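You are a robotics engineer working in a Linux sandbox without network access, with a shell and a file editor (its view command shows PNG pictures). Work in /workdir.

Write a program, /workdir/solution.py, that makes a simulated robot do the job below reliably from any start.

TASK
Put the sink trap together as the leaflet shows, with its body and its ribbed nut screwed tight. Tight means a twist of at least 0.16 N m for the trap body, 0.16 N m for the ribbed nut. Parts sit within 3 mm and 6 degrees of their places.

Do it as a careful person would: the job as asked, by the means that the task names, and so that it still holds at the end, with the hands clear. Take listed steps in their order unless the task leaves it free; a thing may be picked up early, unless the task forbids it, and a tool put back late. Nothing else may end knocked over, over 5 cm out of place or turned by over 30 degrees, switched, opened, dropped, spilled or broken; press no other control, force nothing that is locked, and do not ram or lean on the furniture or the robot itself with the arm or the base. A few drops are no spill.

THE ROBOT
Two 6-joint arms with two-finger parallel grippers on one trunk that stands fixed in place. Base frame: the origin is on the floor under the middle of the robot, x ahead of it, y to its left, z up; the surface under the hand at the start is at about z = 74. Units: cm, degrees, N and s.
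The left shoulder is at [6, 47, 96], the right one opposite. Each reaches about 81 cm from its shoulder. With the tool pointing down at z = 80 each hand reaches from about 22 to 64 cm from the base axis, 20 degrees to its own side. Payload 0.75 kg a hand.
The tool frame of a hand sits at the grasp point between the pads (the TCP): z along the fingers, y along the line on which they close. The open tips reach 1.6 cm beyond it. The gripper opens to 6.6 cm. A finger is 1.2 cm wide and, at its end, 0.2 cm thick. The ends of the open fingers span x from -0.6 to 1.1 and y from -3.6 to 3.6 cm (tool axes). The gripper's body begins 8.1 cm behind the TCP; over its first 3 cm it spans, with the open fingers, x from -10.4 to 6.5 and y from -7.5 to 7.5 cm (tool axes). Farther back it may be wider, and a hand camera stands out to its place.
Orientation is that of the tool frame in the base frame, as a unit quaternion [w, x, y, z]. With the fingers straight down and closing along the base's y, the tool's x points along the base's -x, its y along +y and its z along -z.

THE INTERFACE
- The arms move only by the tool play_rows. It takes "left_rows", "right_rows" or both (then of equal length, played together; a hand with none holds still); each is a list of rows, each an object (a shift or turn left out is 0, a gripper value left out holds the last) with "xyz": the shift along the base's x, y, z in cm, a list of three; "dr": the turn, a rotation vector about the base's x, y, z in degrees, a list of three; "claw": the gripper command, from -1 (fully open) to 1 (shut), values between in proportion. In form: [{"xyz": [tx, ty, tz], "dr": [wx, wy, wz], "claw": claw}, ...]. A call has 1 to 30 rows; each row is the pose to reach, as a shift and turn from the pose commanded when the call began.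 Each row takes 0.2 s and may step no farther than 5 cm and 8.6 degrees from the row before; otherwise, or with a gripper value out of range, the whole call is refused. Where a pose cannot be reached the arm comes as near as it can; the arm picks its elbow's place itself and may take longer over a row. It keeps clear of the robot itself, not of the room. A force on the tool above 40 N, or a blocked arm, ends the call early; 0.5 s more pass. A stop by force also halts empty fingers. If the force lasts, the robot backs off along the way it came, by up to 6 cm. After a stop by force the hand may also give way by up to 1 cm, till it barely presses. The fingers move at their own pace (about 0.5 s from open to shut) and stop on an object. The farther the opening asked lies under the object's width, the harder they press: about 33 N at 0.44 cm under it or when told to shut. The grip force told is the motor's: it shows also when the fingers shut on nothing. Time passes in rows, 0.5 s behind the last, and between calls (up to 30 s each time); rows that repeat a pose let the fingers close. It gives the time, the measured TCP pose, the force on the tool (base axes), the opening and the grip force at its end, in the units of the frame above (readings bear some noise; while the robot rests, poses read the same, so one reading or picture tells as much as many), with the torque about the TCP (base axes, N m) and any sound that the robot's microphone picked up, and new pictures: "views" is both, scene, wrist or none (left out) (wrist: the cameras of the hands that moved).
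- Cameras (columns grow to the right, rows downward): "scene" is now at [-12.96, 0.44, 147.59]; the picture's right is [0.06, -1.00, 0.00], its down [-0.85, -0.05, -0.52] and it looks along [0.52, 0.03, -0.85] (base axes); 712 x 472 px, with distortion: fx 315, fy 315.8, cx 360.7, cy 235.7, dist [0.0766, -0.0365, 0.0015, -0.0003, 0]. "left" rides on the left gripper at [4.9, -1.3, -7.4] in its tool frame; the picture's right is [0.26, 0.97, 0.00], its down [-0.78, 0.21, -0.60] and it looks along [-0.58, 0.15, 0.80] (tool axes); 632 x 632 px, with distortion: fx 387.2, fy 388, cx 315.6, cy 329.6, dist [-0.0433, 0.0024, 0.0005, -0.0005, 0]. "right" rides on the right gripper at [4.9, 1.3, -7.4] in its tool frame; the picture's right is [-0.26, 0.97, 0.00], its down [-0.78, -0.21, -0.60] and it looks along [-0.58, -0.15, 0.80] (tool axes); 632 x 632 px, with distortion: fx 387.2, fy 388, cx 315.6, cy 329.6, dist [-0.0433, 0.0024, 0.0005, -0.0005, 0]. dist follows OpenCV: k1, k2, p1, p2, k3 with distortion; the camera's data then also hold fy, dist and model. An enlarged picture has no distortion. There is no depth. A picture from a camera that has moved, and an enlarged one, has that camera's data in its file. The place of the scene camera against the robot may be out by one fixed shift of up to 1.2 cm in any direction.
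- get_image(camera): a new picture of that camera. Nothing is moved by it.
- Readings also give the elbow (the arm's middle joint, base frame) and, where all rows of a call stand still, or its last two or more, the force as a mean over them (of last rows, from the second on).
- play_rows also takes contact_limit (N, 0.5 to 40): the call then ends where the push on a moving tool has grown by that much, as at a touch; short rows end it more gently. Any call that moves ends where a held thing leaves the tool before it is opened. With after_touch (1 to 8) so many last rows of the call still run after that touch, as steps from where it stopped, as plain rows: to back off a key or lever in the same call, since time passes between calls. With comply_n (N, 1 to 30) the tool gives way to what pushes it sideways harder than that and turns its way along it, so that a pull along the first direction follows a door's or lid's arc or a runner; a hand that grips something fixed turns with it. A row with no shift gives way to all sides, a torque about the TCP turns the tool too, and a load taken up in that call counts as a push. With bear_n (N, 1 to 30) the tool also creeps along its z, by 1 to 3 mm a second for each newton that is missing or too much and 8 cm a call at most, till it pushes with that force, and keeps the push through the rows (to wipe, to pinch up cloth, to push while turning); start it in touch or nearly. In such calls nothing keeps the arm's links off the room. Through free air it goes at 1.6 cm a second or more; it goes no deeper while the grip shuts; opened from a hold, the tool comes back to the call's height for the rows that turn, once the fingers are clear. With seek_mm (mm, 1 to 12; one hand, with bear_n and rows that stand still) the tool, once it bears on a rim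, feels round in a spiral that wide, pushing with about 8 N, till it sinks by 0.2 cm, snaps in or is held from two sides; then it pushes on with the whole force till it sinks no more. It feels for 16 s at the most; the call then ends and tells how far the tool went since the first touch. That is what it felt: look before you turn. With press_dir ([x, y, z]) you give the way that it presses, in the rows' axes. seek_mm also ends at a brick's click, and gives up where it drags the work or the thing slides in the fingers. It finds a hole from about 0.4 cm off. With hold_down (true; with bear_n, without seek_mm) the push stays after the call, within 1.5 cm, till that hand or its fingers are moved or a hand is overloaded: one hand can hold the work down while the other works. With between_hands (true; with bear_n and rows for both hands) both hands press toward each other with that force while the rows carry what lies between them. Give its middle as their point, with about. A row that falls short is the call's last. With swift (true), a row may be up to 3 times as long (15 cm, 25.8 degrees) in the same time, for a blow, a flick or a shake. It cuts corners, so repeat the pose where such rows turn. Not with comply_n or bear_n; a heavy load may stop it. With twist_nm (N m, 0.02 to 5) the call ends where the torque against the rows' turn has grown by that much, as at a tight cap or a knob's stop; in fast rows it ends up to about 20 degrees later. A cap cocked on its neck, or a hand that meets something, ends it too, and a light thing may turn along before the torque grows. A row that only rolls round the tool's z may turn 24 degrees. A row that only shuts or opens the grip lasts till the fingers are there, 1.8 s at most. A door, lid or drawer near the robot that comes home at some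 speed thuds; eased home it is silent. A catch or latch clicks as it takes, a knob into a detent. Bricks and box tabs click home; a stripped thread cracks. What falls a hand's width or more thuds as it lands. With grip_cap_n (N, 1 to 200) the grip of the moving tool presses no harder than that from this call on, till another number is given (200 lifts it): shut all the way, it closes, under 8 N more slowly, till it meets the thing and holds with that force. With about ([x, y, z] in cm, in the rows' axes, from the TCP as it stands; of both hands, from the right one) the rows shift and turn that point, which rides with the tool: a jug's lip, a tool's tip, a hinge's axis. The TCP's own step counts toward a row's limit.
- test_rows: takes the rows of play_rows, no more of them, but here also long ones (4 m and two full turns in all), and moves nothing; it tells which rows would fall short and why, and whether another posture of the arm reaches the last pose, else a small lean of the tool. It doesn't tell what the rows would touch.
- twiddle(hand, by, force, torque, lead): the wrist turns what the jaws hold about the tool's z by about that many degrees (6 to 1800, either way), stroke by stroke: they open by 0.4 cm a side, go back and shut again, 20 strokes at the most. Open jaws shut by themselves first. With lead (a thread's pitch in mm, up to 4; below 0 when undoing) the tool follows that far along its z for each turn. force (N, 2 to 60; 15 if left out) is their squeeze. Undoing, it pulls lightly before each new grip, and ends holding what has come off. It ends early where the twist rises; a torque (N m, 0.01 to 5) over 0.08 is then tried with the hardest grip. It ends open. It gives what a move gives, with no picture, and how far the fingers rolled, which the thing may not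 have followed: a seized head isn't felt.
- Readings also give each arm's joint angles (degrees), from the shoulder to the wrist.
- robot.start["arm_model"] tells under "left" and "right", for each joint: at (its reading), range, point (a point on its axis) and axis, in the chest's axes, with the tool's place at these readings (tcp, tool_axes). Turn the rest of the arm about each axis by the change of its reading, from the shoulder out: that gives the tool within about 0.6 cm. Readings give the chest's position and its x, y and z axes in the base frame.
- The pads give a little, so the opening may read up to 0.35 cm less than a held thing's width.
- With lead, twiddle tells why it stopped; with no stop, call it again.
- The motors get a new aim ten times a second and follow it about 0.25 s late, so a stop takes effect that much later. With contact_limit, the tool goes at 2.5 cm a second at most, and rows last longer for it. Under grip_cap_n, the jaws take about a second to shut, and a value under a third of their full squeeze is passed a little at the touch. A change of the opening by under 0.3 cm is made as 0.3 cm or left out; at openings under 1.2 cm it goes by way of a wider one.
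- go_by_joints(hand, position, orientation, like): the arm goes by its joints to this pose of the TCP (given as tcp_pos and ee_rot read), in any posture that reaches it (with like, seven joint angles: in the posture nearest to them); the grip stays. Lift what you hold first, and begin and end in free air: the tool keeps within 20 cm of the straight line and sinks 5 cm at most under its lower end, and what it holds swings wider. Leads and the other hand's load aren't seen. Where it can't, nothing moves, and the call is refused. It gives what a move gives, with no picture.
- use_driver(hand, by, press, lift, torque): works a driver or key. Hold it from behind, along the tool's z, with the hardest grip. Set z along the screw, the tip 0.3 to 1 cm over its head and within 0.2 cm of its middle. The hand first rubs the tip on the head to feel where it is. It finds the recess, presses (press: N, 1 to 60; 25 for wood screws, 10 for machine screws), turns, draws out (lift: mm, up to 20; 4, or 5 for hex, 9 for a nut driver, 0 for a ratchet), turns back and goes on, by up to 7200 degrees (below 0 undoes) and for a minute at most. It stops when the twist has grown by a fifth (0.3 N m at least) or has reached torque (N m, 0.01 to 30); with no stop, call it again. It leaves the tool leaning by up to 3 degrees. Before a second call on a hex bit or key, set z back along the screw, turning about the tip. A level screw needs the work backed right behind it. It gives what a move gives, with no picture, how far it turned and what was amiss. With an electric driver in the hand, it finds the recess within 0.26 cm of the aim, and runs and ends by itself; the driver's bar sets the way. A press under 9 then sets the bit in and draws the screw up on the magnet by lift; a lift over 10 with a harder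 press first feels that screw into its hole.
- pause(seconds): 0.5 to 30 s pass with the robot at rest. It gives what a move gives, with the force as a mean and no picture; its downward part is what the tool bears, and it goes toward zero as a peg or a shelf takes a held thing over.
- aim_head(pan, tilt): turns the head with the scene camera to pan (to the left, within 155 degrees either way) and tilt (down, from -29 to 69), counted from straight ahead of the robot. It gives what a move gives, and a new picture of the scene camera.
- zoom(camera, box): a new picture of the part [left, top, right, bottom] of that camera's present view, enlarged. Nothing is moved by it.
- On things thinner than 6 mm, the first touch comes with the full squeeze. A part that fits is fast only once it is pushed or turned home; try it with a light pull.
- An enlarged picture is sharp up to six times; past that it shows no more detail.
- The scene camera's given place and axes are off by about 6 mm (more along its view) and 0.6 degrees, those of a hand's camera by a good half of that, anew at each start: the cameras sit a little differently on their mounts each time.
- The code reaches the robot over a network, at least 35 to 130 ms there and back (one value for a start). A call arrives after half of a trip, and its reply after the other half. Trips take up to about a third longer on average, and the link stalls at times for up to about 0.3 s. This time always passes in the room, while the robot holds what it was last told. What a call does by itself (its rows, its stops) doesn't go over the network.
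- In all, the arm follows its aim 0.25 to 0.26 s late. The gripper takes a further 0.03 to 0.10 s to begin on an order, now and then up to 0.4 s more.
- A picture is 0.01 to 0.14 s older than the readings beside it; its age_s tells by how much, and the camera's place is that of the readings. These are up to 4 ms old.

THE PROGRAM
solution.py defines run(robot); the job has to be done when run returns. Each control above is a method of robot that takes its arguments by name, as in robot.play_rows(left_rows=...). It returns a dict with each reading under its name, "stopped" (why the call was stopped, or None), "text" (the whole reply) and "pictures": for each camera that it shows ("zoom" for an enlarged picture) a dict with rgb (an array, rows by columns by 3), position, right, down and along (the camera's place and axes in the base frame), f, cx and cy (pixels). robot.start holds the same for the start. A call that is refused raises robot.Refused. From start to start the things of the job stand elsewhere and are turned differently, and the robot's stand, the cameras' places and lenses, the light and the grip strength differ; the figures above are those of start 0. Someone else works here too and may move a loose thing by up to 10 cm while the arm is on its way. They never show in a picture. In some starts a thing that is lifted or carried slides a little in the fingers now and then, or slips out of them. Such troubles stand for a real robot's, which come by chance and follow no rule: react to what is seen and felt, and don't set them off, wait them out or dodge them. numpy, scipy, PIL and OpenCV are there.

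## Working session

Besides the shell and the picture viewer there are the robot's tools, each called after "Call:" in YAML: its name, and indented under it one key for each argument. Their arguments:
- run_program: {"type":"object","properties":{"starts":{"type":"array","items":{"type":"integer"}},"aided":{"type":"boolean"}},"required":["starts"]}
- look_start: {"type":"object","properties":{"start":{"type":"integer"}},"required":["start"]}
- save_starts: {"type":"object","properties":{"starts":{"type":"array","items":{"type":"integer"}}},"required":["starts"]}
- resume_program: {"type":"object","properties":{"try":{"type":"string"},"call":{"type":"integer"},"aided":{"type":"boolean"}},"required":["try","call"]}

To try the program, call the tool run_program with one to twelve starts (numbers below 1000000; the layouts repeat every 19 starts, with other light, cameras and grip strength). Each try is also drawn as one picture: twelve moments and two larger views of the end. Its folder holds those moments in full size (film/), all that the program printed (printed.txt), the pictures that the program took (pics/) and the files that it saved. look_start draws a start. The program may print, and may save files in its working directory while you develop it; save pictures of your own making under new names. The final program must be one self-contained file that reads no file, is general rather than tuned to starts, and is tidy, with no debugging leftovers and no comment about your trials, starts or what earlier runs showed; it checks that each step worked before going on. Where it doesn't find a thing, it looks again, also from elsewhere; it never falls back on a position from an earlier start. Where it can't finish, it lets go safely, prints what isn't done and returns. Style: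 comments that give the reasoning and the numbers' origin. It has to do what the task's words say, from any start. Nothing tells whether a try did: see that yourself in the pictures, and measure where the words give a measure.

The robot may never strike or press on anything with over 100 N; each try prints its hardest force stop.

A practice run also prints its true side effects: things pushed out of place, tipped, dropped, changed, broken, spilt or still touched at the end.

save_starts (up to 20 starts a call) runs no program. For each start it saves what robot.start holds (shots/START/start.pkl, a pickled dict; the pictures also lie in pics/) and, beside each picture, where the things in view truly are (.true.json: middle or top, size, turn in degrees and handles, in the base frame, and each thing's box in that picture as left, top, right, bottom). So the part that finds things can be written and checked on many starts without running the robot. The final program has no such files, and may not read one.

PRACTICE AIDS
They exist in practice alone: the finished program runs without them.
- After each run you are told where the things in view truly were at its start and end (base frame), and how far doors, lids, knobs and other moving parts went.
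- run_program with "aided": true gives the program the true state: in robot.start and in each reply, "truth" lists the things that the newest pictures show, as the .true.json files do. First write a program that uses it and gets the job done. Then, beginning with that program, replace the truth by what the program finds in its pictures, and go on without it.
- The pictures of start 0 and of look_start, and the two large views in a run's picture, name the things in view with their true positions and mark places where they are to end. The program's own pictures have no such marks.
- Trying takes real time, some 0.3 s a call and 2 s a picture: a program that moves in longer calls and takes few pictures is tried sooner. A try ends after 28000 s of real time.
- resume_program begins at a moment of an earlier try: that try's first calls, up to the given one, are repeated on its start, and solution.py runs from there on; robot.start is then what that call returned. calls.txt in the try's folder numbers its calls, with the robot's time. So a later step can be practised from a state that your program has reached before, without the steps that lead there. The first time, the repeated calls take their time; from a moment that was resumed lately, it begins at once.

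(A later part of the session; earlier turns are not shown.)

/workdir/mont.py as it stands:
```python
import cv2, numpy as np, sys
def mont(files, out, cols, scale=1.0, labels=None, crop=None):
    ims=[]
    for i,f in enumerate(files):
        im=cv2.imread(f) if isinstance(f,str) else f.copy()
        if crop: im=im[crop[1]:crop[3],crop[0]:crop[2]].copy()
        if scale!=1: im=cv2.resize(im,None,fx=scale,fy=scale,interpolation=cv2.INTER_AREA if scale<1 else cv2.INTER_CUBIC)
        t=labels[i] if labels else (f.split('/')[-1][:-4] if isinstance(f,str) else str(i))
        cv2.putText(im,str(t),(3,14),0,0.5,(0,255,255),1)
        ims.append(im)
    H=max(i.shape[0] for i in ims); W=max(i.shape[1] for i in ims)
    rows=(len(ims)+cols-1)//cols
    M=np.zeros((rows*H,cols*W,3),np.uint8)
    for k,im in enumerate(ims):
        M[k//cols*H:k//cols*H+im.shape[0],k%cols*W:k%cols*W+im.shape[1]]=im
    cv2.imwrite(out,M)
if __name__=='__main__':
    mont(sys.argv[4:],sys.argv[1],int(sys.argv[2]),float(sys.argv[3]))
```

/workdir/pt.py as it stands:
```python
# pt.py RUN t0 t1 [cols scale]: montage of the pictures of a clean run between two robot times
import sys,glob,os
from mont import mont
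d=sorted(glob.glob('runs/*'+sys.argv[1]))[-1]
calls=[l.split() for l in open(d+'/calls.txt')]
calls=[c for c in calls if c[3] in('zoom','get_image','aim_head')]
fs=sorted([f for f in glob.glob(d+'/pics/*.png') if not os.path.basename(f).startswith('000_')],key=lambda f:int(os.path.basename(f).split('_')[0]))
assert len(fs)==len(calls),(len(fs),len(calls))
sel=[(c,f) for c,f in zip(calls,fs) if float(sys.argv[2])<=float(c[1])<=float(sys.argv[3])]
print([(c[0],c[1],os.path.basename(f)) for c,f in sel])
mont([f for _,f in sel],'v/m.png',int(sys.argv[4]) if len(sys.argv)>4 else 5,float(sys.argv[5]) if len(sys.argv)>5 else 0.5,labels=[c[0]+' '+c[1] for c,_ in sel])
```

```bash
cd /workdir && d=$(ls -d */*072_start145* *072_start145* 2>/dev/null | head -1); echo $d; ls $d; cat $d/printed.txt; grep -n "def inspect" -A70 solution.py
```

```text
runs/072_start145
calls.txt
film
film.png
pics
printed.txt
solution.py
To fit the body: the body isn't in its place.
To fit the body: the body isn't on its thread.
To fit the body: the body isn't on its thread.
To fit the body: the body isn't on its thread.
To fit the body: the body isn't on its thread.
The trap is together; the twists read 0.34 N m at the body, 0.31 N m at the nut.
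2045:    def inspect(self, part, cameras, leeway=1.0):
2046-        """See whether a part is in its place on the trap, somewhere else on it, or not there."""
2047-        support, (_, entry, rest) = self.support(part), JOINTS[part.shape]
2048-        if part.carrier is not support:
2049-            part.local, part.carrier = pose(rest * UP), support
2050-        part.local, part.found = seat_of(part), True
2051-        region = np.r_[skin(part.members, part.pose), skin(part.members, support.pose @ pose(entry * UP)),
2052-                       apply(support.pose, support.shape.skin)]
2053-        views = [self.picture(camera, corners(region, 0.8)) for camera in cameras]
2054-        self.sight_support(views, support)
2055-        seated = (self.measure_from([part.local], [0.06, 0.06, 0.15, 1.5, 1.5, 6], views, part)
2056-                  and (part.shape not in RINGS or min(self.tinted(views, part)) > 0.8))
2057-        part.found = seated or self.perch(views, part)
2058-        # The task allows 3 mm and 6 degrees; the rest is left for the measurement.
2059-        miss = inverse(seat_of(part)) @ part.local
2060-        part.fitted = part.found and length(miss[:3, 3]) < 0.25 * leeway and lean(miss) < 4.5 * leeway
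2061-        if not part.found:
2062-            self.lose(part)
2063-
2064-    def bare(self, above, part):
2065-        """From the side, a part may be no more than a line on its support's rim.  In a view from
2066-        above, a support that is bare fits worse with the part than without, by 5 cm of edge or more."""
2067-        support, merits = self.support(part), []
2068-        others = [other.thing() for other in self.parts.values() if other.found and other not in (part, support)]
2069-        above.pose, (_, doubt, floor) = self.scene.pose, self.doubt(self.scene, support)
2070-        for riders in ([], [(part.shape, part.local)]):
2071-            thing = Thing(support.members + riders, support.pose)
2072-            locate(above, thing, others, 2.5 * doubt + 9 * floor + np.diag([0.04, 0.04, 0.01, 0, 0, 0]))
2073-            merits.append((thing.match - 0.4) * thing.seen)
2074-        return merits[0] > merits[1] + 2
2075-
2076-    def review(self, part):
2077-        """After a mishap: has the part got onto the trap, and are the ones before it still on?
2078-        Those were seen in their places before, so only a plain change counts."""
2079-        above = self.picture(self.scene, corners(self.top()[None], 7))
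2080-        cameras = [arm.camera for arm in self.arms if self.observe_from(arm, self.top() - 3 * UP)] or [self.scene]
2081-        for camera in cameras:
2082-            self.look_round(self.picture(camera))
2083-        doubtful = [(part, 1.0)] * bool(part.carrier or not part.found)
2084-        doubtful += [(other, 2.5) for other in self.trap()[:0:-1] if other is not part]
2085-        for other, leeway in itertools.takewhile(lambda entry: not entry[0].tight, doubtful):
2086-            self.inspect(other, cameras, leeway)
2087-            if other.found and not self.bare(above, other):
2088-                break       # whatever is still on the trap shows that the parts under it are, too
2089-            self.lose(other)
2090-        for arm in self.arms:
2091-            self.park(arm)
2092-
2093-    def screw(self, part):
2094-        """Turn a part down its thread, stroke by stroke, with the tool upright on its axis."""
2095-        arm = self.arms[np.argmin(self.reaches(part.pose[:3, 3]))]
2096-        tips, home = PINCH * UP, JOINTS[part.shape][2] - THREADS[part.shape]
2097-
2098-        def over(height, way=1):
2099-            """The grip is 6 mm under the part's top, which leaves the fingertips 13 mm to slide."""
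2100-            tool = pose(apply(part.pose, (part.shape.height - 0.6) * UP) + height * UP + tips, DOWN)
2101-            return tool @ pose(axes=yaw(-way * STROKE / 2 - arm.solve(tool)[5] + arm.offset.value[5]))
2102-        arm.open_to(opening(part.shape))
2103-        self.go(arm, over(3))
2104-        self.observe_from(arm.other, apply(part.pose, part.pivot))
2105-        twist = 0.0
2106-        for _ in range(12):     # three turns make four full strokes
2107-            self.inspect(part, self.cameras(arm))
2108-            if not part.fitted:
2109-                raise Trouble(f"the {part.shape.name} isn't on its thread")
2110-            if twist > TIGHT and part.local[2, 3] < home + 0.2:
2111-                break
2112-            way = -1 if twist > TIGHT else 1        # one that binds before it is down is cocked
2113-            self.go(arm, over(2, way), sinking=True)
2114-            arm.glide(apply(over(0, way), tips), tips)
2115-            twist = self.stroke(arm, part, way)
```

```bash
cd /workdir && sed -n 2115,2234p solution.py; awk '$2>330 && $2<760' runs/072_start145/calls.txt | cut -c1-150 | head -150
```

```text
            twist = self.stroke(arm, part, way)
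            self.withdraw(arm, 2.6)
        else:
            raise Trouble(f"the {part.shape.name} doesn't get tight")
        part.tight = twist
        # At the last the whole trap turns on the board, and the outlet with it.
        body = self.parts[BODY]
        views = [self.picture(camera, corners(apply(body.pose, BODY.centre)[None], 8)) for camera in self.cameras(arm)]
        self.measure_from([seat_of(body) @ pose(axes=yaw(angle)) for angle in range(-90, 21, 15)],
                          [0.05, 0.05, 0.05, 0.3, 0.3, 6], views, body)
        self.withdraw(arm)

    def stroke(self, arm, part, way):
        """Grip, turn once and let go.  Returns the twist if the thread came to its end, else 0.
        No hand fits under this one to hold the bowl; pressed down with 18 N, its rubber foot
        holds about 0.25 N m, and then slips, so that the thread can't be overtightened."""
        arm.open_to(0.0)
        if not fits_width(arm, part.shape):
            raise Trouble(f"the fingers didn't get the {part.shape.name}")
        # A weak grip slides down under the push, and fingertips that come to bear on the body can
        # catch there and lift the trap.  So after 8 mm, besides the thread's lead, the grip is renewed.
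        start, floor, twist = arm.read[5], arm.pose[2, 3] - 0.8 - STROKE / 360 * PITCH, 0.0
        step = way * STROKE / 5 * (ROLL + PITCH / 360 * arm.sinking(arm.angles))
        arm.send([arm.command + arm.push(18)] * 2)
        for _ in range(5):
            turned = arm.send([arm.command + step] * 2, twist_nm=0.25 if way > 0 else 0.5)
            if not turned or arm.twist > 0.2 or arm.pose[2, 3] < floor:
                twist = self.tighten(arm, floor) if way > 0 and arm.pose[2, 3] > floor else 0.0
                break
        arm.settle()
        arm.open_to(opening(part.shape))
        angle = arm.read[5] - start
        part.local = part.local @ pose(-angle / 360 * PITCH * UP, yaw(-angle))
        self.belief.loosen(self.parts[BOWL], [0.2, 0.2, 0, 0, 0, 0])
        return twist

    def tighten(self, arm, floor):
        """Press harder, but well under the stop at 40 N, and tug in steps of 6 degrees; the foot
        creeps away from smaller ones.  Returns the mean of the two highest twists read."""
        arm.settle()
        arm.send([arm.command + arm.push(24)] * 2)
        twists = [0.0, 0.0]
        while (len(twists) < 8 and np.mean(twists[-2:]) < FIRM and arm.read[5] < HIGHEST[5] - 6
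               and arm.pose[2, 3] > floor - 0.2 and arm.send([arm.command + 6 * ROLL])):
            twists = sorted(twists + [arm.twist])
        return float(np.mean(twists[-2:]))

    def left_to_do(self):
        """The steps that remain, in the leaflet's order, as (name, method, part)."""
        bowl = self.parts[BOWL]
        steps = [("stand the bowl", self.stand, bowl)] * (not bowl.fitted or length(bowl.pose[:3, 3] - self.site) > 3)
        for shape in PARTS[1:]:
            part = self.parts[shape]
            steps += [(f"fit the {shape.name}", self.add, part)] * (not part.fitted)
            steps += [(f"screw the {shape.name} tight", self.screw, part)] * (shape in THREADS and not part.tight)
        return steps

    def advance(self, troubled):
        """Look at how things stand, and do the next step."""
        if not self.prepared:
            return self.prepare()
        # The trap leaned under the touches of the last step; by now it stands straight again.
        bowl = self.parts[BOWL]
        if bowl.fitted and 1 < lean(bowl.pose) < 20:
            bowl.local = resting(BOWL, upright(bowl.pose)[:3, :3], bowl.pose[:3, 3])
            self.belief.forget(bowl, [0.4, 0.4, 0.02, 0.1, 0.1, 3])
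        for part in self.trap()[1:]:
            part.local = seat_of(part)
            self.belief.forget(part, [0.02, 0.02, 0.02, 0.7, 0.7, 3], part.local[:3, 3])
        self.survey()
        part = self.left_to_do()[0][2]
        if troubled and part is not bowl and bowl.found:
            self.review(part)
        for _, step, part in self.left_to_do()[:1]:
            # Even a part that isn't needed yet has to be found, or a hand might sweep it away.
            if any(other in (bowl, part) or not other.sought for other in self.missing()):
                self.comb()
            for needed in (bowl, part):
                if not needed.found:
                    raise Trouble(f"the {needed.shape.name} isn't to be found")
            # A part that stands within 2 cm of the trap would soon be out of the hands' reach.
            for other in self.parts.values() if part is not bowl else ():
                if (other.found and not other.carrier and other not in (part, bowl) and not other.shifted
                        and gap([(BOWL, np.eye(4))], bowl.pose, skin(other.members, other.pose)) < 2):
                    other.shifted = True
                    return self.shift(other, self.relay(other))
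            step(part)

    def recover(self):
        for arm in self.arms:
            for anywhere in (False, False, True):
                with contextlib.suppress(*self.mishaps):
                    self.free(arm, anywhere)
                    break

    def work(self):
        tries, troubled = collections.Counter(), False
        while self.left_to_do() and tries[name := self.left_to_do()[0][0]] < TRIES:
            tries[name] += 1
            try:
                self.advance(troubled)
                troubled = False
            except self.mishaps as trouble:
                print(f"To {name}: {trouble}.")
                troubled = True
                if self.board is not None:
                    self.recover()
        for arm in self.arms if self.board is not None else ():
            with contextlib.suppress(*self.mishaps):
                self.park(arm)


def run(robot):
    job = Job(robot)
    job.work()
    if job.left_to_do():
        print("Not done:", ", ".join(name for name, _, _ in job.left_to_do()) + ".")
    else:
        print("The trap is together; the twists read", ", ".join(
            f"{job.parts[shape].tight:.2f} N m at the {shape.name}" for shape in THREADS) + ".")
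196 331.1 s play_rows
197 331.2 s zoom
198 331.3 s zoom
199 333.7 s play_rows
200 335.1 s play_rows
201 336.5 s play_rows
202 337.9 s play_rows
203 337.9 s zoom
204 338.0 s zoom
205 339.7 s play_rows
206 341.1 s play_rows
207 342.5 s play_rows
208 343.9 s play_rows
209 345.2 s play_rows
210 346.6 s play_rows
211 348.0 s play_rows
212 349.4 s play_rows
213 351.6 s play_rows
214 351.6 s zoom
215 351.7 s zoom
216 355.7 s go_by_joints
217 357.1 s play_rows
218 358.6 s play_rows
219 359.4 s go_by_joints
220 360.6 s play_rows
221 362.2 s play_rows
222 368.8 s play_rows
223 370.4 s play_rows
224 377.0 s play_rows
225 379.2 s play_rows
226 379.2 s zoom
227 379.3 s zoom
228 379.4 s zoom
229 379.5 s zoom
230 379.9 s zoom
231 384.0 s play_rows
232 388.6 s play_rows
233 388.7 s get_image
234 389.0 s get_image
235 389.4 s zoom
236 389.4 s zoom
237 394.3 s play_rows
238 398.9 s play_rows
239 400.1 s play_rows
240 406.7 s play_rows
241 408.1 s play_rows
242 413.3 s play_rows
243 413.4 s zoom
244 413.5 s zoom
245 414.9 s go_by_joints
246 416.2 s play_rows
247 417.9 s play_rows
248 418.7 s go_by_joints
249 419.9 s play_rows
250 421.5 s play_rows
251 428.1 s play_rows
252 429.5 s play_rows
253 434.5 s play_rows
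254 434.6 s zoom
255 434.6 s zoom
256 434.7 s zoom
257 434.8 s zoom
258 435.2 s zoom
259 439.7 s play_rows
260 444.3 s play_rows
261 444.4 s get_image
262 444.7 s get_image
263 445.0 s zoom
264 445.1 s zoom
265 449.8 s play_rows
266 454.4 s play_rows
267 455.6 s play_rows
268 462.2 s play_rows
269 463.6 s play_rows
270 468.8 s play_rows
271 468.9 s zoom
272 469.0 s zoom
273 470.4 s go_by_joints
274 471.8 s play_rows
275 473.4 s play_rows
276 474.1 s go_by_joints
277 475.3 s play_rows
278 476.9 s play_rows
279 483.5 s play_rows
280 484.9 s play_rows
281 489.9 s play_rows
282 490.0 s zoom
283 490.0 s zoom
284 490.1 s zoom
285 490.2 s zoom
286 490.7 s zoom
287 494.9 s play_rows
288 499.0 s play_rows
289 499.1 s get_image
290 499.4 s get_image
291 499.7 s zoom
292 499.8 s zoom
293 504.7 s play_rows
294 508.7 s play_rows
295 509.9 s play_rows
296 516.6 s play_rows
297 521.2 s play_rows
298 527.9 s play_rows
299 529.8 s play_rows
300 529.9 s zoom
301 530.0 s zoom
302 531.3 s go_by_joints
303 532.5 s play_rows
304 534.1 s play_rows
305 535.0 s go_by_joints
306 536.3 s play_rows
307 537.9 s play_rows
308 544.6 s play_rows
309 546.3 s play_rows
310 552.9 s play_rows
311 557.5 s play_rows
312 557.6 s zoom
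313 557.7 s zoom
314 557.8 s zoom
315 557.9 s zoom
316 558.3 s zoom
317 562.6 s play_rows
318 566.6 s play_rows
319 566.7 s get_image
320 567.0 s get_image
321 567.3 s zoom
322 567.3 s zoom
323 572.2 s play_rows
324 576.2 s play_rows
325 577.6 s play_rows
326 584.3 s play_rows
327 588.9 s play_rows
328 595.5 s play_rows
329 597.6 s play_rows
330 597.6 s zoom
331 597.7 s zoom
332 599.1 s go_by_joints
333 600.2 s play_rows
334 601.8 s play_rows
335 602.6 s go_by_joints
336 603.8 s play_rows
337 605.5 s play_rows
338 612.3 s play_rows
339 613.9 s play_rows
340 620.5 s play_rows
341 625.1 s play_rows
342 625.2 s zoom
343 625.2 s zoom
344 625.3 s zoom
345 625.4 s zoom
```

```bash
cd /workdir && python3 pt.py 072_start145 345 720 7 0.42
```

```text
[('214', '351.6', '245_zoom.png'), ('215', '351.7', '246_zoom.png'), ('226', '379.2', '259_zoom.png'), ('227', '379.3', '260_zoom.png'), ('228', '379.4', '261_zoom.png'), ('229', '379.5', '262_zoom.png'), ('230', '379.9', '263_zoom.png'), ('233', '388.7', '266_left.png'), ('234', '389.0', '267_right.png'), ('235', '389.4', '268_zoom.png'), ('236', '389.4', '269_zoom.png'), ('243', '413.4', '277_zoom.png'), ('244', '413.5', '278_zoom.png'), ('254', '434.6', '289_zoom.png'), ('255', '434.6', '290_zoom.png'), ('256', '434.7', '291_zoom.png'), ('257', '434.8', '292_zoom.png'), ('258', '435.2', '293_zoom.png'), ('261', '444.4', '297_left.png'), ('262', '444.7', '298_right.png'), ('263', '445.0', '299_zoom.png'), ('264', '445.1', '300_zoom.png'), ('271', '468.9', '308_zoom.png'), ('272', '469.0', '309_zoom.png'), ('282', '490.0', '319_zoom.png'), ('283', '490.0', '320_zoom.png'), ('284', '490.1', '321_zoom.png'), ('285', '490.2', '322_zoom.png'), ('286', '490.7', '323_zoom.png'), ('289', '499.1', '327_left.png'), ('290', '499.4', '328_right.png'),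 ('291', '499.7', '329_zoom.png'), ('292', '499.8', '330_zoom.png'), ('300', '529.9', '339_zoom.png'), ('301', '530.0', '340_zoom.png'), ('312', '557.6', '352_zoom.png'), ('313', '557.7', '353_zoom.png'), ('314', '557.8', '354_zoom.png'), ('315', '557.9', '355_zoom.png'), ('316', '558.3', '356_zoom.png'), ('319', '566.7', '359_left.png'), ('320', '567.0', '360_right.png'), ('321', '567.3', '361_zoom.png'), ('322', '567.3', '362_zoom.png'), ('330', '597.6', '371_zoom.png'), ('331', '597.7', '372_zoom.png'), ('342', '625.2', '384_zoom.png'), ('343', '625.2', '385_zoom.png'), ('344', '625.3', '386_zoom.png'), ('345', '625.4', '387_zoom.png'), ('346', '625.9', '388_zoom.png'), ('349', '634.4', '391_left.png'), ('350', '634.8', '392_right.png'), ('351', '635.0', '393_zoom.png'), ('352', '635.1', '394_zoom.png'), ('359', '658.7', '402_zoom.png'), ('360', '658.8', '403_zoom.png'), ('382', '684.7', '425_zoom.png'), ('383', '684.8', '426_zoom.png'), ('384', '685.6', '427_zoom.png'), ('385', '685.7', '428_zoom.png'), ('389', '700.3', '433_zoom.png'), ('390', '700.4', '434_zoom.png'), ('391', '700.5', '435_zoom.png'), ('392', '700.6', '436_zoom.png'), ('395', '708.0', '439_zoom.png'), ('397', '710.6', '441_zoom.png')]
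```

View /workdir/v/m.png

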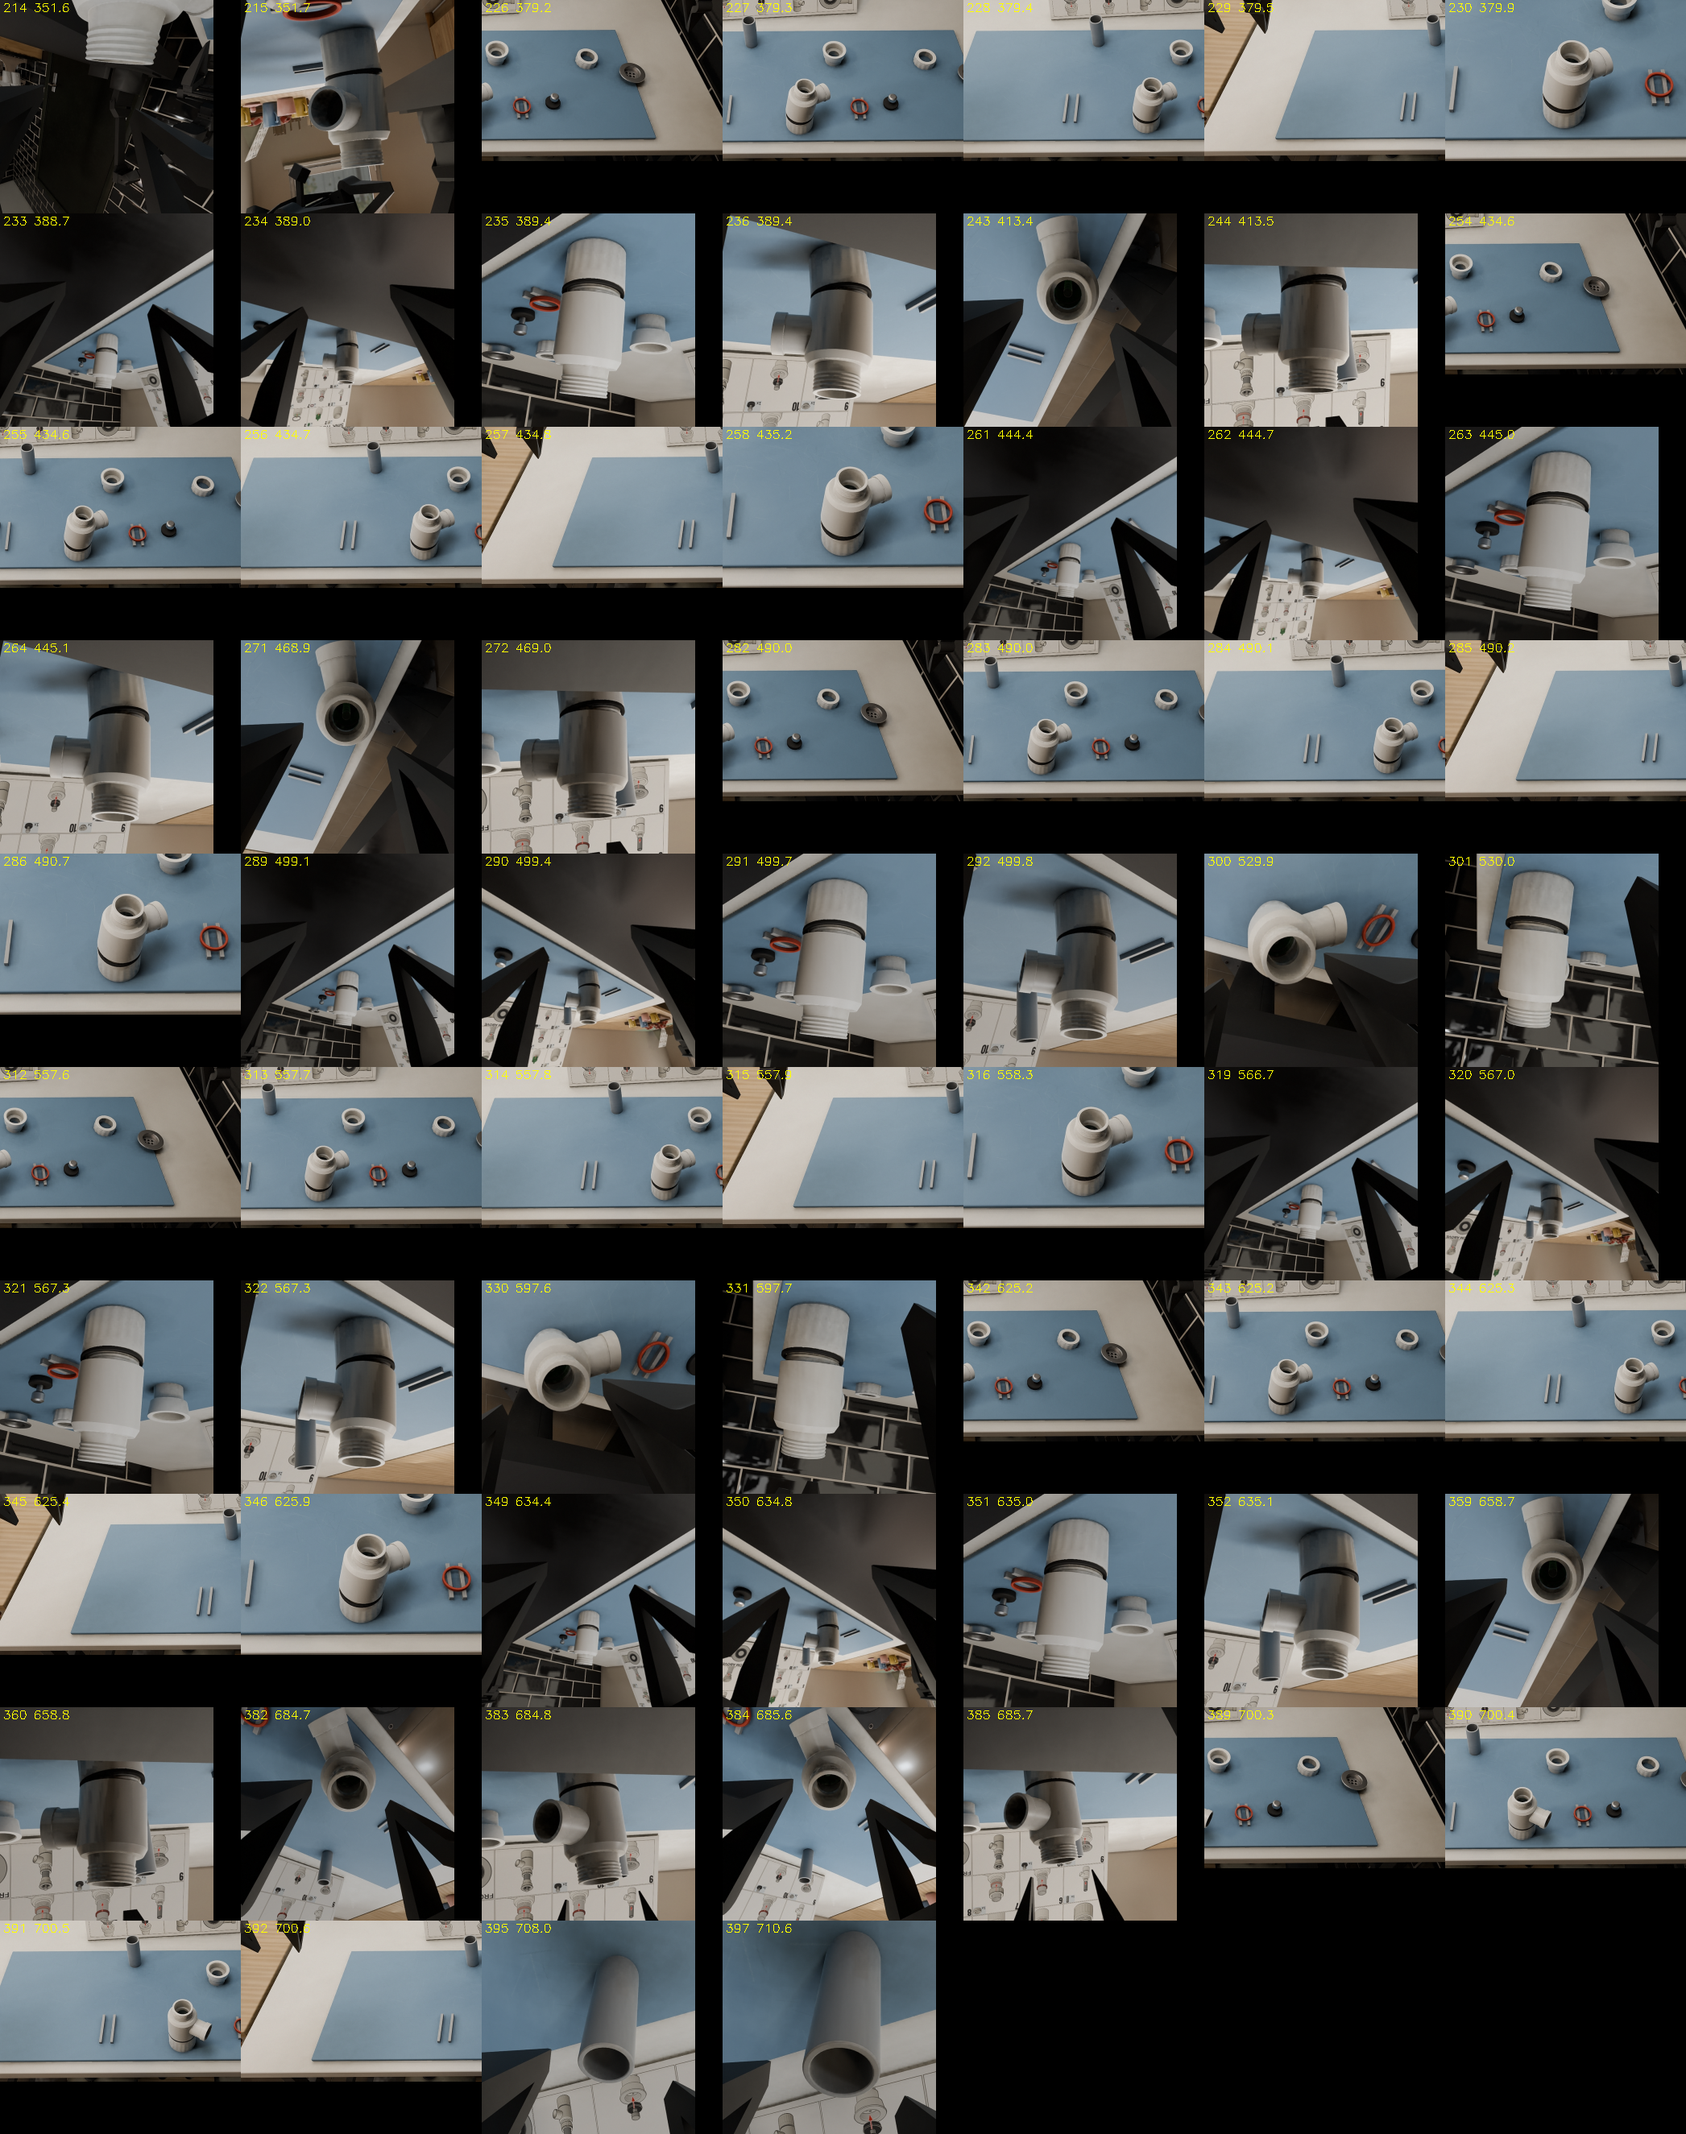

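```bash
cd /workdir && python3 - <<'E'
from mont import mont
d='runs/072_start145/pics/'
fs=[d+n for n in ['246_zoom.png','329_zoom.png','330_zoom.png','403_zoom.png','426_zoom.png','428_zoom.png']]
mont(fs,'v/m145.png',3,1.0,labels=['351','499 L','499 R','658','684','685'])
E
grep -n "^JOINTS\|^THREADS\|^PITCH\|^STROKE\|^TRIES\|^TIGHT\|^FIRM" -A3 solution.py | head -60; grep -n "def seat_of" -A22 solution.py; grep -n "def perch" -A32 solution.py; grep -n "inspect(" solution.py
```

```text
1751:JOINTS = {BASKET: (BOWL, 5.6, 0.35), SEAL: (BOWL, 5.6, 4.2), BODY: (BOWL, 5.6, 5.5), PIPE: (BODY, 8.0, 5.8),
1752-          WASHER: (PIPE, 8.5, 2.2), NUT: (PIPE, 6.58, 1.9), SOCKET: (PIPE, 8.5, 6.7),
1753-          GRID: (SOCKET, 4.0, 2.42), STOPPER: (GRID, 1.8, 0.25)}
1754:THREADS, PITCH = {BODY: 0.9, NUT: 0.9}, 0.3     # how far the screwed parts sink, and in one turn
1755-# For each ring: the radius of the tube that it goes over, how deep its far side is hooked behind
1756-# that, by how much that side keeps clear on the way down, and how far it is then drawn beyond snug.
1757-HOOKS = {SEAL: (2.5, 0.35, 0.15, 0.03), WASHER: (1.6, 0.2, 0.25, 0.17)}
--
1760:TIGHT, FIRM = 0.25, 0.32
1761:STROKE = 300        # degrees; the roll joint has 344
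1762:TRIES = 8           # for each step; setting a part down to take it anew is one of them
1763-
1764-
1765-def seat_of(part):
1765:def seat_of(part):
1766-    """The place on its support nearest to where a part is; a screwed one may be on its way down."""
1767-    rest = JOINTS[part.shape][2]
1768-    height = np.clip(part.local[2, 3], rest - THREADS.get(part.shape, 0), rest)
1769-    return pose(height * UP, yaw(bearing(part.local[:3, 0])))
1770-
1771-
1772-class Job(Hands):
1773-    @property
1774-    def mishaps(self):
1775-        """What ends a step but not the job; a fit with too little to go on raises a ValueError."""
1776-        return Trouble, self.robot.Refused, ValueError
1777-
1778-    def support(self, part):
1779-        return self.parts[JOINTS[part.shape][0]]
1780-
1781-    def top(self):
1782-        """The point on the trap's axis that is level with its highest part."""
1783-        height = max(apply(part.pose, part.shape.height * UP)[2] for part in self.trap())
1784-        return np.r_[self.parts[BOWL].pose[:2, 3], height]
1785-
1786-    def cameras(self, arm):
1787-        return [arm.camera, self.scene if arm.other.parked else arm.other.camera]
2020:    def perch(self, views, part):
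2021-        """Measure a part that has stuck on its way in, or hangs on the rim.  Returns if it is there."""
2022-        (_, entry, rest), seat, middle = JOINTS[part.shape], seat_of(part)[:3, :3], part.shape.middle
2023-        guesses = [pose(height * UP, seat) for height in np.arange(rest + 0.5, entry + 0.7, 0.5)]
2024-        slants = (14, 0.1), (26, 0.4), (42, 0.8)        # the steeper it hangs, the farther off the axis
2025-        for (tilt, aside), angle, sunk in itertools.product(slants, range(0, 360, 30), (0, 0.6)):
2026-            guesses.append(about(middle + entry * UP, tilt * heading(angle), aside * heading(angle - 90) - sunk * UP)
2027-                           @ pose(entry * UP, seat))
2028-
2029-        def colour():
2030-            return np.mean(self.tinted(views, part)) if part.shape in RINGS else 1.0
2031-
2032-        def promise(guess):
2033-            part.local = guess
2034-            slides = [slide_search(view, part.thing(), self.in_the_way(view.camera, part), 0.25) for view in views]
2035-            return np.mean([found[0][0] if found else 0 for found in slides]) + colour()
2036-        before, outcomes = self.belief.copy(), []
2037-        for guess in sorted(guesses, key=promise)[-6:]:
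2038-            self.belief.revert(before)
2039-            if self.measure_from([guess], [0.25, 0.25, 0.3, 5, 5, 10], views, part) and colour() > 0.65:
2040-                matches = [thing.match for view in views for thing in [self.fit(view, part)] if thing]
2041-                outcomes.append((np.mean(matches or [0]) + colour(), self.belief.copy()))
2042-        self.belief.revert(max(outcomes, key=lambda outcome: outcome[0])[1] if outcomes else before)
2043-        return bool(outcomes)
2044-
2045-    def inspect(self, part, cameras, leeway=1.0):
2046-        """See whether a part is in its place on the trap, somewhere else on it, or not there."""
2047-        support, (_, entry, rest) = self.support(part), JOINTS[part.shape]
2048-        if part.carrier is not support:
2049-            part.local, part.carrier = pose(rest * UP), support
2050-        part.local, part.found = seat_of(part), True
2051-        region = np.r_[skin(part.members, part.pose), skin(part.members, support.pose @ pose(entry * UP)),
2052-                       apply(support.pose, support.shape.skin)]
1845:            self.inspect(part, self.cameras(arm))
2003:        self.inspect(ring, self.cameras(arm))
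2045:    def inspect(self, part, cameras, leeway=1.0):
2086:            self.inspect(other, cameras, leeway)
2107:            self.inspect(part, self.cameras(arm))
```

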